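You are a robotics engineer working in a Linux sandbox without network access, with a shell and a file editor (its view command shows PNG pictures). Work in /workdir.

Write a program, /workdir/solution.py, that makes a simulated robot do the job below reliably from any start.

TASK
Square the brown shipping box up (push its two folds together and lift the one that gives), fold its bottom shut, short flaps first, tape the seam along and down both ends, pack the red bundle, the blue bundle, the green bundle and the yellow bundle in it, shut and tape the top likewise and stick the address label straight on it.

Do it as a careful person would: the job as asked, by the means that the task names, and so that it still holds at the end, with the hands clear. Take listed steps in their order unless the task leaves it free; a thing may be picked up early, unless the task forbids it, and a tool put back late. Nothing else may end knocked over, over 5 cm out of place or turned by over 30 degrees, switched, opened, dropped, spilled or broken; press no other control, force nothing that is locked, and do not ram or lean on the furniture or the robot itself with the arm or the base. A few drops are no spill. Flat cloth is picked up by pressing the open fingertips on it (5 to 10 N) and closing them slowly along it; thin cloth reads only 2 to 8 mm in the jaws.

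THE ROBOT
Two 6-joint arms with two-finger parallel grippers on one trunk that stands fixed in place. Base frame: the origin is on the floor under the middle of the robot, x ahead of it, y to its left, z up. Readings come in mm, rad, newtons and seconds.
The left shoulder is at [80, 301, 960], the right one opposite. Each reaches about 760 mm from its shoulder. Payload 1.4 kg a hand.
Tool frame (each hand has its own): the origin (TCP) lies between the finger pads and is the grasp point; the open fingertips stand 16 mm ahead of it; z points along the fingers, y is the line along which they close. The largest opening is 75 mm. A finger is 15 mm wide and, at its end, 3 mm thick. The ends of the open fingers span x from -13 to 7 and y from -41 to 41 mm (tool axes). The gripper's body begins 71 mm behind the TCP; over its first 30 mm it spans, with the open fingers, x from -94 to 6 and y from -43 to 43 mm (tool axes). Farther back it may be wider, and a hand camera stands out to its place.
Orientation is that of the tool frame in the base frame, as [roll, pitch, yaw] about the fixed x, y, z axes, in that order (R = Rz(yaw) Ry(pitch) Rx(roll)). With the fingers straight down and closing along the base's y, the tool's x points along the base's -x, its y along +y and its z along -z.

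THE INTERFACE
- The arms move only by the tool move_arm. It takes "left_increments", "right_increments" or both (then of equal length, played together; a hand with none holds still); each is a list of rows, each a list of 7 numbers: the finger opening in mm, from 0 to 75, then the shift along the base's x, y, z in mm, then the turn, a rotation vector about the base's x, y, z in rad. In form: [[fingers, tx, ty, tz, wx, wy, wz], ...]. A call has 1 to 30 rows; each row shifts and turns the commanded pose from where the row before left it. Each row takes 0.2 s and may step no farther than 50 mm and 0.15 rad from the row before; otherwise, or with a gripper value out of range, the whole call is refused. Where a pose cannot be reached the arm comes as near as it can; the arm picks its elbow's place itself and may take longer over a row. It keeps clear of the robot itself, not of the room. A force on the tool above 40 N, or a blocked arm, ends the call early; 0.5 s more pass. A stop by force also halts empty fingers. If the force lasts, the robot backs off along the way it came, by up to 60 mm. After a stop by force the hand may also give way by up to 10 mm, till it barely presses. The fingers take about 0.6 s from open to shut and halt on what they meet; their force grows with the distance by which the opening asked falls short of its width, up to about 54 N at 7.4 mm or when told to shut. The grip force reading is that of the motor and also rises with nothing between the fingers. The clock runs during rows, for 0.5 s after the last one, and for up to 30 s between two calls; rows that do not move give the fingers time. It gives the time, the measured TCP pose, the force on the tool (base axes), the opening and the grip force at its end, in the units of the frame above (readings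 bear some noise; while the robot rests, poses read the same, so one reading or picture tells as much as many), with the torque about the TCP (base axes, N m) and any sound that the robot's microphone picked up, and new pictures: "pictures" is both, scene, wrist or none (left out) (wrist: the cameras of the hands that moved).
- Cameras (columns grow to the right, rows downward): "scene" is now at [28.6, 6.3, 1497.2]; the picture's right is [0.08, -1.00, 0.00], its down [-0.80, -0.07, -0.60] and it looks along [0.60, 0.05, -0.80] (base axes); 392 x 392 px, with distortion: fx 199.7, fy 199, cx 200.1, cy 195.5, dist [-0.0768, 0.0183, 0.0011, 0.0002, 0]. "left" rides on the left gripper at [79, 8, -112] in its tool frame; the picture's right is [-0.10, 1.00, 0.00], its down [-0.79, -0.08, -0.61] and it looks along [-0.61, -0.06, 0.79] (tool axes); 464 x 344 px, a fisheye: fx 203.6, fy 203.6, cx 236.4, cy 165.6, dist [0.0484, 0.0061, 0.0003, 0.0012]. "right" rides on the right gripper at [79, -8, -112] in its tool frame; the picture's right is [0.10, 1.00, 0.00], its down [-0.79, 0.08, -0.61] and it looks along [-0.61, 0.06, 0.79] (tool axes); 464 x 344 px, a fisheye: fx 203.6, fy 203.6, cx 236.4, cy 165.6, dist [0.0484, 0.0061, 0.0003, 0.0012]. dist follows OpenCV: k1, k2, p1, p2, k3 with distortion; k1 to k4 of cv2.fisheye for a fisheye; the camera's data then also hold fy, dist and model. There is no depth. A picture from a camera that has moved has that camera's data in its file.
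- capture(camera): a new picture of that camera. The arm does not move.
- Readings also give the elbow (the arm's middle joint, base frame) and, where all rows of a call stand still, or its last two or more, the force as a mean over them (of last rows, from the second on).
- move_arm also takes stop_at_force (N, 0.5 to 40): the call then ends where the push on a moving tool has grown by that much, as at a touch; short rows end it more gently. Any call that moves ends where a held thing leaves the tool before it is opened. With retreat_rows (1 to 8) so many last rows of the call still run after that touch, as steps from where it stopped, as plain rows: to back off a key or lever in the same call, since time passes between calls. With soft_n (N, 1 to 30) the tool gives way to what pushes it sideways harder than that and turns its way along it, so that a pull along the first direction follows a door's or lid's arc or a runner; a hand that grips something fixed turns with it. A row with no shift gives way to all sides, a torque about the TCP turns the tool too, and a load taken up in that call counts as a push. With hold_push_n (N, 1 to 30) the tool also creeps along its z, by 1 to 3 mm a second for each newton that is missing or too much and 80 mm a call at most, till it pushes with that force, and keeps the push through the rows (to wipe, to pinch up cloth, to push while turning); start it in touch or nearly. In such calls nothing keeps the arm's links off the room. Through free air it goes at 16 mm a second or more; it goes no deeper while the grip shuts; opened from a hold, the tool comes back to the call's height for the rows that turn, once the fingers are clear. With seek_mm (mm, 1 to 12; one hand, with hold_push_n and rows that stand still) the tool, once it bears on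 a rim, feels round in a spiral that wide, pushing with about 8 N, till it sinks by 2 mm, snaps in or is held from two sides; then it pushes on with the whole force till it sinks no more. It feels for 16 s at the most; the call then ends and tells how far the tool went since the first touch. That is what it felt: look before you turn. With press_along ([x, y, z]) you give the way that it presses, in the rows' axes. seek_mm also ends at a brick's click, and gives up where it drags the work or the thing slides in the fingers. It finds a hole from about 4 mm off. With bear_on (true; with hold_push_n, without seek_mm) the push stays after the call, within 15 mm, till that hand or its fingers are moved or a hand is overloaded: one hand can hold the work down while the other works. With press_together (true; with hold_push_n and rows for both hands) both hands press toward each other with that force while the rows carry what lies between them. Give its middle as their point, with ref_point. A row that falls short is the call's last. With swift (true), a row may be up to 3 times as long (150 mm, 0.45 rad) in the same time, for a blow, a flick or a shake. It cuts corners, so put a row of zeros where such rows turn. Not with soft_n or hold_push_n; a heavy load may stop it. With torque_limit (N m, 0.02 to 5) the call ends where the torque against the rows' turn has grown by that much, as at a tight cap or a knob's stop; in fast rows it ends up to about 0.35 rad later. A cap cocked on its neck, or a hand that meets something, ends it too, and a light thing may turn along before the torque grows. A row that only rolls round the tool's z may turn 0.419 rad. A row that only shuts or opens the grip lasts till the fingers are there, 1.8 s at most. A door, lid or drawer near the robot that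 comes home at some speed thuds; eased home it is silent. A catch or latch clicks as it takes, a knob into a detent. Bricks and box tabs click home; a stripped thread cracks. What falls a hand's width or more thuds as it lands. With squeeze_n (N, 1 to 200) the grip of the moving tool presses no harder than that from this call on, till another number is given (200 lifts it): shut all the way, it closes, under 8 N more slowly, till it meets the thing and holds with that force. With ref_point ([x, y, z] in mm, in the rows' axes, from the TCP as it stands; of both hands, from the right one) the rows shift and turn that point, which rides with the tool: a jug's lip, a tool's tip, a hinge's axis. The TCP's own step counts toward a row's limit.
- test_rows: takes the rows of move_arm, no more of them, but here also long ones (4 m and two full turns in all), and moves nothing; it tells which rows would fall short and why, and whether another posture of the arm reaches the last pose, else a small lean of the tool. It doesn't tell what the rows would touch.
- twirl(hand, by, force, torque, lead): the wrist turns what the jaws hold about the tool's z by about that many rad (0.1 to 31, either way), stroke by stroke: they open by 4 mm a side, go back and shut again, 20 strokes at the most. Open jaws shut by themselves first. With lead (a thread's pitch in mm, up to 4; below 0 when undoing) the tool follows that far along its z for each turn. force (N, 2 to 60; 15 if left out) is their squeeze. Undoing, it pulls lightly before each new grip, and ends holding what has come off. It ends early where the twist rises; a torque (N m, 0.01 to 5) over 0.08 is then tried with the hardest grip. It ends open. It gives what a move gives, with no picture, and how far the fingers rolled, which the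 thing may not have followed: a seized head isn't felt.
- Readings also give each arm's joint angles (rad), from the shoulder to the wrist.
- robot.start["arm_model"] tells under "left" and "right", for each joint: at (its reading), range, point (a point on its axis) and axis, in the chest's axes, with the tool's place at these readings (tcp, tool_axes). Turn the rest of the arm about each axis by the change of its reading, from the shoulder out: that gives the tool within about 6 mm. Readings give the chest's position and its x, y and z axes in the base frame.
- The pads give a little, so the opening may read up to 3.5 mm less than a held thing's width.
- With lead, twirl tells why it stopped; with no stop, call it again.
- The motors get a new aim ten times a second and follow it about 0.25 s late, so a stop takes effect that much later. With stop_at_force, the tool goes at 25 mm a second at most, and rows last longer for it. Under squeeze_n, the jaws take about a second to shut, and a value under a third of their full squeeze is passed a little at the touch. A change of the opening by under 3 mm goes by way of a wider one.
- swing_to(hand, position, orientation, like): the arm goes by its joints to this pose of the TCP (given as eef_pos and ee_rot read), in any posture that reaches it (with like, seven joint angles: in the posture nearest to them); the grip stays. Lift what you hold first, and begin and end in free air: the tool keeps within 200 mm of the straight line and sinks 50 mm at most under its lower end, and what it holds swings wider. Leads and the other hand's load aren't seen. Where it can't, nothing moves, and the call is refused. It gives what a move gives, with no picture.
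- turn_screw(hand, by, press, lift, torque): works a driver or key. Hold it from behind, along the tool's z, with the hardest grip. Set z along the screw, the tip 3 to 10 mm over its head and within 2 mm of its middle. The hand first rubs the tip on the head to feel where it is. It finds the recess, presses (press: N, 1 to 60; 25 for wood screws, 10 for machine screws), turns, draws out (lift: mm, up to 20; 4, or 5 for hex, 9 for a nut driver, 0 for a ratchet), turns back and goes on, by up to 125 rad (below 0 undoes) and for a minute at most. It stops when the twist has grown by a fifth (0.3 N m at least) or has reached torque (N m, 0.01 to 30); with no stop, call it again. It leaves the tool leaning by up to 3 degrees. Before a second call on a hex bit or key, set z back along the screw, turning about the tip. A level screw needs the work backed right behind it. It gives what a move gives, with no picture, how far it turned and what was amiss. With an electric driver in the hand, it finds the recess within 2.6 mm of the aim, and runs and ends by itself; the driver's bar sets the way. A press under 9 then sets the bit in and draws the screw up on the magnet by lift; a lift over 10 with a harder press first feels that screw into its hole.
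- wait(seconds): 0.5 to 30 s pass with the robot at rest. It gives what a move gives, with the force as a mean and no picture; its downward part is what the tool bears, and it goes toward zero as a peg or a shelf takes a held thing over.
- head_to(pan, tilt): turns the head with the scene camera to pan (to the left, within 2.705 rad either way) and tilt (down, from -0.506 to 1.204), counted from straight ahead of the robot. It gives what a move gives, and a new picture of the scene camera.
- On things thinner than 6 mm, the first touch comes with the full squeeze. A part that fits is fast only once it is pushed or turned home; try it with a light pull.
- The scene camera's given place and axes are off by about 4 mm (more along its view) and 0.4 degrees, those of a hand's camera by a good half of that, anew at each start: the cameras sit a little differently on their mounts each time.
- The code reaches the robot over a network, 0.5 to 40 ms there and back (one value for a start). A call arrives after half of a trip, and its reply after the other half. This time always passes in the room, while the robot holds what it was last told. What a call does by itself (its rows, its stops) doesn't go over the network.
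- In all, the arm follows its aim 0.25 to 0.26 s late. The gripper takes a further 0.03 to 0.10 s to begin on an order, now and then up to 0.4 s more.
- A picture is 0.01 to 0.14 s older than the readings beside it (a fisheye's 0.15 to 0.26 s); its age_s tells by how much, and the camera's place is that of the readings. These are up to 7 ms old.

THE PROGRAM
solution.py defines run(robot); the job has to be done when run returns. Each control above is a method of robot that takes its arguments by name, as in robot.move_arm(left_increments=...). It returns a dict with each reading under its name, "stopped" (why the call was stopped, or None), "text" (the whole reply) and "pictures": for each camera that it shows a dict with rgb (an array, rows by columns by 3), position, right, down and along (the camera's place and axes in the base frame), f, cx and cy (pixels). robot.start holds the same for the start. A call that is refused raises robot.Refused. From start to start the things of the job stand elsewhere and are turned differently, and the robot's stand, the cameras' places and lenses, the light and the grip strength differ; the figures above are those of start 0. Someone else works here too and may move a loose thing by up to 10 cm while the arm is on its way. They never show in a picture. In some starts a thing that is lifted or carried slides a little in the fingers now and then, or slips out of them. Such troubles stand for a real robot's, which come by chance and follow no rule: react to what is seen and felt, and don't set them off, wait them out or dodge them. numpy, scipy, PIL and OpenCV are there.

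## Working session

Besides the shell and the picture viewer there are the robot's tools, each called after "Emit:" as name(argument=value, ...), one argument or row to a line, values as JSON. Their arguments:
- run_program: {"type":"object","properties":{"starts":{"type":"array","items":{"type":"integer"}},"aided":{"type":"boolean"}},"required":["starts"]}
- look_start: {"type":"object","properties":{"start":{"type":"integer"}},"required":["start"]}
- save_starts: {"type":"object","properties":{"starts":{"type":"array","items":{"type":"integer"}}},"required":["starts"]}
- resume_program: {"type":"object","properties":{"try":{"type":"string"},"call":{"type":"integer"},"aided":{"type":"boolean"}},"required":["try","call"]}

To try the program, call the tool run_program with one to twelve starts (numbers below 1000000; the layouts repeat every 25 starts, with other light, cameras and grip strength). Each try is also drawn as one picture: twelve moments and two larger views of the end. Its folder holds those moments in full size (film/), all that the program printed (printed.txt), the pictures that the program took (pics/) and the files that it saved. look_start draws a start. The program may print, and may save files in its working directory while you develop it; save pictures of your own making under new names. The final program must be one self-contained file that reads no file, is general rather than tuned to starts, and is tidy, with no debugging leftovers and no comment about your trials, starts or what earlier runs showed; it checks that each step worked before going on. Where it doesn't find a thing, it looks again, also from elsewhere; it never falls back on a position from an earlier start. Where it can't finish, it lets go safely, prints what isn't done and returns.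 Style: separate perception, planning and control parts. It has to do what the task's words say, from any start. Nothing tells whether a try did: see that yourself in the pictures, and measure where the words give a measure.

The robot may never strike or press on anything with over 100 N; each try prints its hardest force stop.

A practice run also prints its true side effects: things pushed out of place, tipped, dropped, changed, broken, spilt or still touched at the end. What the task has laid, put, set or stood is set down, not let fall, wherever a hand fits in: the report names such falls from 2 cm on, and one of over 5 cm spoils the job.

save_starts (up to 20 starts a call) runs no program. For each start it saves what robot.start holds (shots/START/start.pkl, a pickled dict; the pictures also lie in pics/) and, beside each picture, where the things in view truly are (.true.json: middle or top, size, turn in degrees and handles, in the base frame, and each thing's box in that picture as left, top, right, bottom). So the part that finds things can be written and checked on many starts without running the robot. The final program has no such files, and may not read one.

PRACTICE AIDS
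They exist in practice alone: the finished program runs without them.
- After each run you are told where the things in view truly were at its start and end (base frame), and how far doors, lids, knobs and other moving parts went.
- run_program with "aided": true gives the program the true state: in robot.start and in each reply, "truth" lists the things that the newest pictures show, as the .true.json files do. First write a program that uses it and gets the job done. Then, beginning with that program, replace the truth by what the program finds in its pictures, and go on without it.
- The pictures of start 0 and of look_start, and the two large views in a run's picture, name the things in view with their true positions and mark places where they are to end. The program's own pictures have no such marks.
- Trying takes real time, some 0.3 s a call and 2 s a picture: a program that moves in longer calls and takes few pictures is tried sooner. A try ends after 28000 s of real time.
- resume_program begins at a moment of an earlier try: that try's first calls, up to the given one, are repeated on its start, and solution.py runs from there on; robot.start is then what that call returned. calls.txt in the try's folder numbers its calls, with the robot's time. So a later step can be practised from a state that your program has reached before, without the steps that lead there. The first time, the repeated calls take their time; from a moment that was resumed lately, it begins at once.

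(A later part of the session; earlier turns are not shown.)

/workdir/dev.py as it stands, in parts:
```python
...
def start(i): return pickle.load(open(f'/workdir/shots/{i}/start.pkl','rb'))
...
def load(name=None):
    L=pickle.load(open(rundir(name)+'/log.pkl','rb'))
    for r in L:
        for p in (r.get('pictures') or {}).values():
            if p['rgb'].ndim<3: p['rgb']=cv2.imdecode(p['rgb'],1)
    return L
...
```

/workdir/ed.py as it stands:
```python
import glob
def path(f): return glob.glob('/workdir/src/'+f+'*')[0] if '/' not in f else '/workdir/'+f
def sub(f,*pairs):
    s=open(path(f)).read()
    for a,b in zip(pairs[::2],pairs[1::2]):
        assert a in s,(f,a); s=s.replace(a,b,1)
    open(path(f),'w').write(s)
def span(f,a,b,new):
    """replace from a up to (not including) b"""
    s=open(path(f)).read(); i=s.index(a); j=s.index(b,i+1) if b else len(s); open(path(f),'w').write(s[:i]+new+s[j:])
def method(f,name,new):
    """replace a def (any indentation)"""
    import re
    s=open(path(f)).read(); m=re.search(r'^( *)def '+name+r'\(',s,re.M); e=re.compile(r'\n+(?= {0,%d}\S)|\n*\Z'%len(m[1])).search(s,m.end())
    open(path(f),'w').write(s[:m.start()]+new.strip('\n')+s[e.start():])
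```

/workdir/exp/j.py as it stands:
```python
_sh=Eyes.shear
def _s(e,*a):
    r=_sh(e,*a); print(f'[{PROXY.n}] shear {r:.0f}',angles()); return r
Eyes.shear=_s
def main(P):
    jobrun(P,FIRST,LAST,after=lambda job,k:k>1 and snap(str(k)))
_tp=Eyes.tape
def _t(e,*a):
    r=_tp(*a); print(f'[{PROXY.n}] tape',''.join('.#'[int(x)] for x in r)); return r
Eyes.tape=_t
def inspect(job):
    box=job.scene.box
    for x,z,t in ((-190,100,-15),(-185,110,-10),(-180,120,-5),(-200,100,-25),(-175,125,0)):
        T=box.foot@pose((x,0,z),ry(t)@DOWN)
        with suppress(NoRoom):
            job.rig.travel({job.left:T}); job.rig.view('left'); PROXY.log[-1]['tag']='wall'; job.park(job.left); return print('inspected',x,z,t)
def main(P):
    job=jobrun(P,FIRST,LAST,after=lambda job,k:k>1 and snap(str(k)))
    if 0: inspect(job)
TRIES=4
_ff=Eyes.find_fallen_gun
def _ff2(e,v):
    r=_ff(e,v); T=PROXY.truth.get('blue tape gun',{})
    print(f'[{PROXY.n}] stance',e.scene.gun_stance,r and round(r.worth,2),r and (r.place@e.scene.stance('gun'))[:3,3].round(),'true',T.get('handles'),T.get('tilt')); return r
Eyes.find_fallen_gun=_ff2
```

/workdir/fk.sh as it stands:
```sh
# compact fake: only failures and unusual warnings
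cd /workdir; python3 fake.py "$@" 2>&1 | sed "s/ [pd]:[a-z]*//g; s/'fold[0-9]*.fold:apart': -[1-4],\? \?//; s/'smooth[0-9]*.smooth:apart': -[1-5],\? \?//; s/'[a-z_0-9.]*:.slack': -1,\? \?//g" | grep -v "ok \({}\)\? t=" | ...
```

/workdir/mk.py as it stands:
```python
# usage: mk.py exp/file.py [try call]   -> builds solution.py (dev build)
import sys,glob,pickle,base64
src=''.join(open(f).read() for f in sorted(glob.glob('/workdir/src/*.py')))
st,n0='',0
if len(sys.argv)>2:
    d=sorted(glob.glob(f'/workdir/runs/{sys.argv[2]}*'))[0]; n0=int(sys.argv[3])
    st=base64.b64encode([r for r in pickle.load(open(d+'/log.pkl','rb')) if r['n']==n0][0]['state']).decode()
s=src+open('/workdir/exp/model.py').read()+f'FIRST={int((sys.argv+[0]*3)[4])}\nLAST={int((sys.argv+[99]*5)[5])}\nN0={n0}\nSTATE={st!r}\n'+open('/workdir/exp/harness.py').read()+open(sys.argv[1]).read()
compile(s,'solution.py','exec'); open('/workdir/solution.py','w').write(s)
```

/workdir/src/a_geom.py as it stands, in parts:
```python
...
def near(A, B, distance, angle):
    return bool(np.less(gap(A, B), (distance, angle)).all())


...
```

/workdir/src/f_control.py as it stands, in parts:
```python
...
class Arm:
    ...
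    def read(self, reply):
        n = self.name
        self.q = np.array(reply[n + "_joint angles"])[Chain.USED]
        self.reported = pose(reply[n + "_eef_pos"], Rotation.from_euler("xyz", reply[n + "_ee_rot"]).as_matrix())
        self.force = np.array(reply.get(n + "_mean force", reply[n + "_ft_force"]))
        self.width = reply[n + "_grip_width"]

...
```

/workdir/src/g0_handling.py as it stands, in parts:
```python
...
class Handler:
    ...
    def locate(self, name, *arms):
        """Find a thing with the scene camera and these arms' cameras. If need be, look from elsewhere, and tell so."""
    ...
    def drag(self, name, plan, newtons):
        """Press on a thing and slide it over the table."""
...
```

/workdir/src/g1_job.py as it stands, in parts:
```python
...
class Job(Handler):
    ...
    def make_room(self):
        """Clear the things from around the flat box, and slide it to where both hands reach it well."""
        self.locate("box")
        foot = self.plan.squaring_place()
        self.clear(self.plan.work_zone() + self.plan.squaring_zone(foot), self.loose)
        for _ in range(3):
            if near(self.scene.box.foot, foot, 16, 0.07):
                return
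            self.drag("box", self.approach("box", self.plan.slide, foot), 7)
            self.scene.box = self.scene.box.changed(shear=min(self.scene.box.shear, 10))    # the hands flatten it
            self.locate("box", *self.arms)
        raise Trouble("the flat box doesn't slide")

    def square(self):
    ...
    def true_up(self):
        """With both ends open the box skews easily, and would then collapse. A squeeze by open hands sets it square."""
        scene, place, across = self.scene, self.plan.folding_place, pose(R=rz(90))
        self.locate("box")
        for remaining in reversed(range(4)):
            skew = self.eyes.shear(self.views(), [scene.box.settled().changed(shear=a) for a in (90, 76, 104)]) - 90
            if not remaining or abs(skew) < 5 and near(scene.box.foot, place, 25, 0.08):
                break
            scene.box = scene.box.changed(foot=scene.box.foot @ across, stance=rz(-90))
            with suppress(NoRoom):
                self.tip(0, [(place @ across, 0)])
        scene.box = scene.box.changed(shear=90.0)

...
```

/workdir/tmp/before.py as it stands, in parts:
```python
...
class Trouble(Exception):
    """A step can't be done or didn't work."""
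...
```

View /workdir/runs/080_start145/film.png

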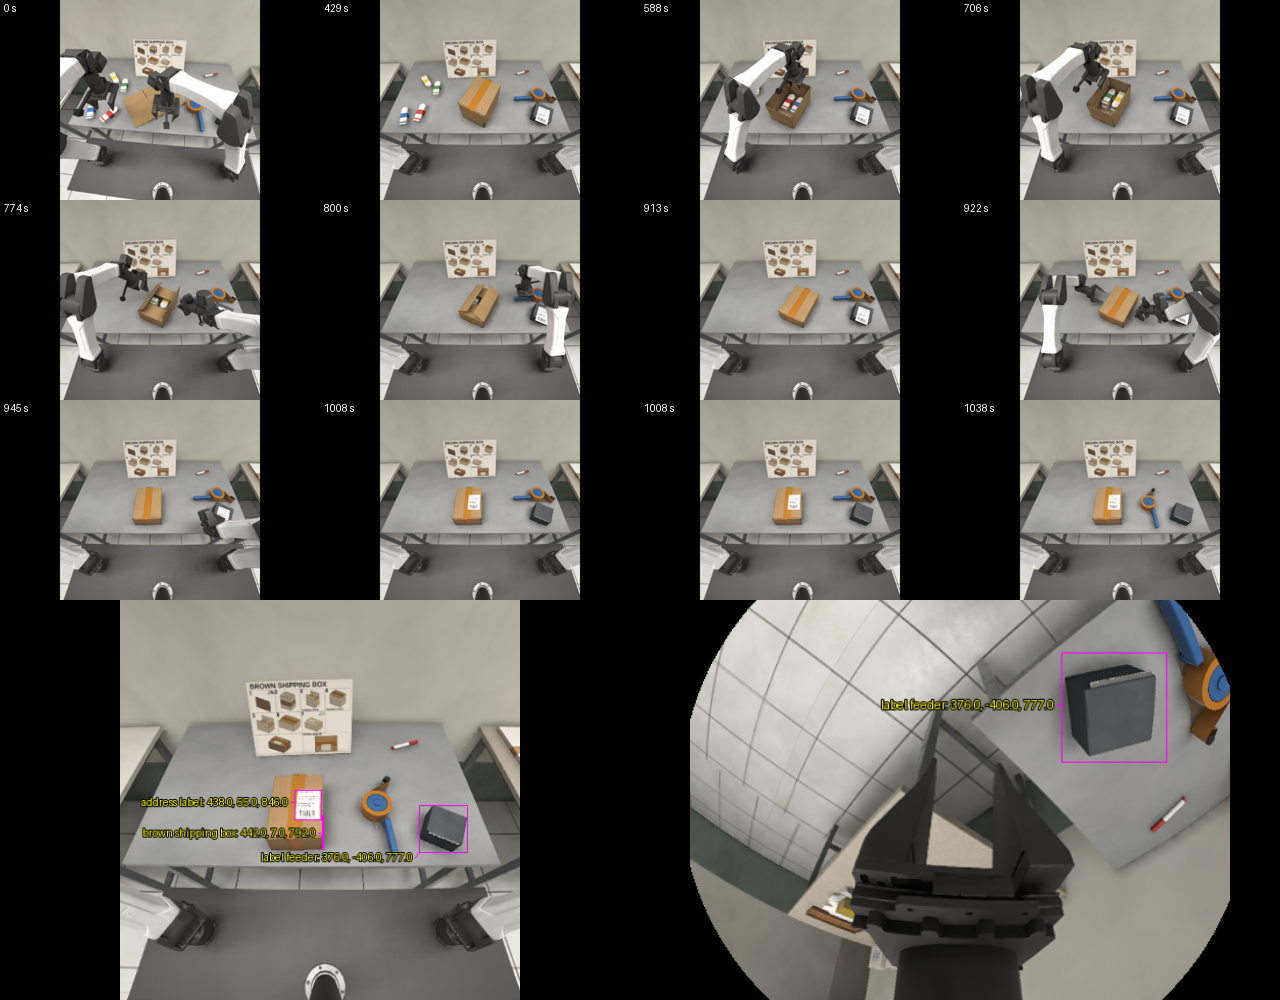

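```bash
cd /workdir && sed -n 75,170p src/d_planning.py; cat slips.py
```

```text
            if spare >= least and spare - cost > bar:
                spare = min(spare, sweep.room())
        if spare >= least and spare - cost > bar:
            best = sorted(best + [(spare - cost, plan)], key=lambda b: -b[0])[:count]
            bar = best[-1][0] if len(best) == count else bar
    return best


def choose(options, what):
    for _, plan in best_few(options, 1):
        return plan
    raise NoRoom(f"there is no room or reach to {what}")


def joint_track(arm, postures):
    """Straight through postures in joint space, in steps that fit a row."""
    track = [postures[0]]
    for a, b in zip(postures, postures[1:]):
        way = arm.pose_at(np.linspace(a, b, 9))
        far, turn = 8 * np.max([gap(A, B) for A, B in zip(way, way[1:])], axis=0)
        track += list(np.linspace(a, b, 1 + math.ceil(max(1, far / 44, turn / 0.13, *np.abs(b - a) / 0.16)))[1:])
    return np.array(track)


def detours(arm, start, end):
    """Lists of via postures, the shortest first."""
    A, B = arm.pose_at(start), arm.pose_at(end)
    yield []
    for back, up in ((40, 0), (0, 50), (50, 50), (90, 20), (30, 110), (80, 130), (30, 200)):
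        a, b = (arm.nearest(shifted(T, EZ * up - back * T[:3, 2])) for T in (A, B))
        yield from ([a], [b], [a, b])
    random = np.random.default_rng(0)
    for spread in np.linspace(0.15, 0.9, 250):
        a, b = (arm.nearest(shifted(T, (EZ * random.random() - T[:3, 2] * random.random()) * 90
                                    + random.normal(size=3) * (30, 30, 0))) for T in (A, B))
        s = random.uniform(0.2, 0.8)
        middle = (1 - s) * a + s * b + spread * (random.normal(size=6) * 0.7 + (0, -0.5, -0.2, 0, 0, 0))
        yield [a, arm.chain.within(middle, 0.1), b]


def easing(arm, track, room):
    """By how much a track beats the clearance that it should gain on leaving its ends."""
    way = np.r_[0, np.cumsum(np.linalg.norm(np.diff(arm.pose_at(track)[:, :3, 3], axis=0), axis=1))]
    wanted = np.minimum(ROOMY, np.minimum(min(room[0], 15) + 0.12 * way, min(room[-1], 15) + 0.12 * (way[-1] - way)))
    return (room - wanted).min() + 3


def route(arm, start, end, blocks, other=None, other_posture=None):
    """A joint track that keeps clear of the blocks and the other arm, or None."""
    for vias in detours(arm, start, end):
        track = joint_track(arm, [start, *vias, end])
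        for probe in (track, resampled(track, 3 * len(track))):
            if easing(arm, probe, arm_clearance(arm, probe, blocks)) < 0:
                break
        else:
            if other is None or easing(arm, track, arms_apart(arm, track, other, other_posture[None])) >= 0:
                return track
    return None


def resampled(track, count):
    s = np.linspace(0, len(track) - 1, count)
    return np.column_stack([np.interp(s, np.arange(len(track)), joint) for joint in track.T])


def routes(arms, ends, blocks):
    """Stages ({arm: track}) that take the arms to their end postures: together if they can, else in turn."""
    left, right = (ends.get(arm, arm.aimed)[None] for arm in arms)
    if arms_apart(arms[0], left, arms[1], right)[0] < 0:
        raise NoRoom("the arms would meet")
    if len(ends) == 2:
        tracks = {arm: route(arm, arm.aimed, end, blocks) for arm, end in ends.items()}
        if all(t is not None for t in tracks.values()):
            count = max(len(t) for t in tracks.values())
            (a, ta), (b, tb) = ((arm, resampled(t, count)) for arm, t in tracks.items())
            apart = arms_apart(a, ta, b, tb)
            if apart.min() >= min(ROOMY, apart[0] - 3, apart[-1] - 3):
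                return [{a: ta, b: tb}]
    for first, second in (arms, arms[::-1]):
        stages = []
        for arm, other, posture in ((first, second, second.aimed), (second, first, ends.get(first, first.aimed))):
            if arm in ends:
                stages.append({arm: route(arm, arm.aimed, ends[arm], blocks, other, posture)})
                if stages[-1][arm] is None:
                    break
        else:
            return stages
    raise NoRoom("there is no free way for the " + " and the ".join(a.name for a in ends) + " arm")


import sys; RUNS=sys.argv[1:]
exec(open('/workdir/dev.py').read())
for run in RUNS:
    L=load(run); hold=None
    for i,r in enumerate(L):
        if not r.get('state') or 'left_grip_width' not in r: continue
        st=pickle.loads(r['state']); th=st['left'].get('thing')
        if th and not hold:
            prev=[x for x in L[:i] if 'left_grip_width' in x][-1]
            hold=dict(name=th,n=r['n'],t=r['time'],w=[],p=np.array(r['left_eef_pos']))
        if hold:
            hold['w'].append(round(r['left_grip_width'],1))
            if not th:
                lost='left the tool' in (r.get('stopped') or '')
                print('LOST' if lost else 'ok',run,hold['name'],hold['n'],r['n']-hold['n'],'%.1f'%(r['time']-hold['t']),(np.array(r['left_eef_pos'])-hold['p']).round(),hold['w']); hold=None
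```

```bash
cd /workdir && cat > gslips.py <<'EOF'
import sys,glob,re
exec(open('/workdir/dev.py').read())
I=lambda v:'('+' '.join('%.0f'%x for x in v)+')'
tot=0
for d in sorted(glob.glob('/workdir/runs/0[5-9]*_start*')):
    try: txt=open(d+'/out.txt').read()
    except: continue
    if '== 0 ' not in txt or '== 6 ' not in txt and 'held thing left' not in txt: continue
    tot+=1
    ms=list(re.finditer(r'\[(\d+)\] STOP stopped in row (\d+) \(right hand\): the held thing left',txt))
    if not ms: continue
    try: L=pickle.load(open(d+'/log.pkl','rb'))
    except Exception as e: print(d,'nolog'); continue
    for m in ms:
        n=int(m[1]); r=[x for x in L if x['n']==n][0]; step=re.findall(r'== (\d+) ',txt[:m.start()])[-1]
        t0=[x for x in L if x['n']<n and x.get('right_grip_width',0)>30][-1]
        g=[t for x in L if x['n']>n+2 for t in x.get('truth') or [] if t['name']=='blue tape gun'][:1]
        print(d[14:],'step',step,'dt %.1f'%(r['time']-t0['time']),'row',m[2],'/',len(r['kw']['right_increments']),'from',I(t0['right_eef_pos']),'at',I(r['right_eef_pos']),'->',g and (I(g[0]['centre']),g[0].get('tilt')),'END' ,re.findall(r'== (\d+) ',txt)[-1])
print(tot)
EOF
python3 gslips.py
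```

```text
055_start0 step 5 dt 57.4 row 24 / 30 from (430 -413 763) at (470 -363 1041) -> ('(452 -471 767)', 176) END 5
057_start4 step 5 dt 4.2 row 7 / 7 from (416 -427 759) at (420 -428 829) -> ('(428 -385 769)', 0) END 5
059_start14 step 5 dt 6.1 row 8 / 25 from (323 -364 767) at (395 -315 962) -> ('(355 -394 769)', 0) END 14
063_start60 step 5 dt 6.4 row 10 / 30 from (489 -556 762) at (563 -452 946) -> ('(559 -519 769)', 0) END 5
064_start60 step 14 dt 4.6 row 1 / 10 from (604 -326 768) at (615 -317 869) -> ('(637 -383 769)', 0) END 14
064_start86 step 5 dt 9.1 row 22 / 30 from (341 -408 758) at (536 -242 1094) -> ('(562 -226 789)', 90) END 5
065_start31 step 0 dt 6.5 row 10 / 18 from (395 -346 771) at (315 -384 915) -> [] END 0
071_start111 step 5 dt 4.0 row 8 / 8 from (398 -398 765) at (401 -406 862) -> ('(475 -394 769)', 0) END 5
071_start128 step 5 dt 11.5 row 27 / 30 from (601 -299 776) at (636 -246 1006) -> ('(827 -174 768)', 174) END 5
071_start131 step 5 dt 4.6 row 2 / 8 from (601 -389 772) at (607 -388 836) -> ('(613 -417 769)', 0) END 5
078_start96 step 12 dt 4.8 row 3 / 8 from (421 -504 767) at (416 -502 814) -> ('(423 -479 769)', 0) END 14
079_start28 step 5 dt 11.6 row 2 / 7 from (568 -426 765) at (543 -160 1201) -> ('(791 -302 771)', 178) END 5
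080_start146 step 5 dt 4.0 row 7 / 7 from (400 -472 761) at (402 -475 832) -> ('(413 -431 769)', 0) END 14
104
```

```bash
cd /workdir && cat > /tmp/e.py <<'EOF'
exec(open('/workdir/ed.py').read())
sub('g1','''        for _ in range(3):
            if near(self.scene.box.foot, foot, 16, 0.07):
                return
            self.drag(''','''        for remaining in reversed(range(4)):
            if near(self.scene.box.foot, foot, 16, 0.07):
                return
            if not remaining:
                raise Trouble("the flat box doesn't slide")
            self.drag(''','''            self.locate("box", *self.arms)
        raise Trouble("the flat box doesn't slide")
''','''            self.locate("box", *self.arms)
''')
EOF
python3 /tmp/e.py; sh fk.sh 8; python3 mk.py exp/j.py; (nohup python3 fake.py 0/1 1/1 2/1 3/1 4/1 5/1 6/1 7/1 8/1 9/1 10/1 11/1 12/1 13/1 14/1 15/1 16/1 17/1 18/1 19/1 20/1 21/1 22/1 23/1 24/1 > tmp/f1.txt 2>&1 &) ; grep -n "def layout" -A6 dev.py; (nohup python3 fake.py $(seq 175 224) > tmp/f2.txt 2>&1 &)
```

```text
63:def layout(i):
64-    """Scene of saved start i from the truth (table and leaflet from cache)."""
65-    S=Scene(); f=f'/workdir/tmp/layout{i}.pkl'
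66-    if i>=100: return synthetic(i)
67-    if not os.path.exists(f):
68-        L=load(f'037_start{i}') if i in(0,1,2,3,5,7,8,9) else [start(i)]
69-        v=viewof(replay(L),([r for r in L if r.get('tag')=='scene'] or L)[0],'scene'); E=Eyes(S); E.survey(v)
```

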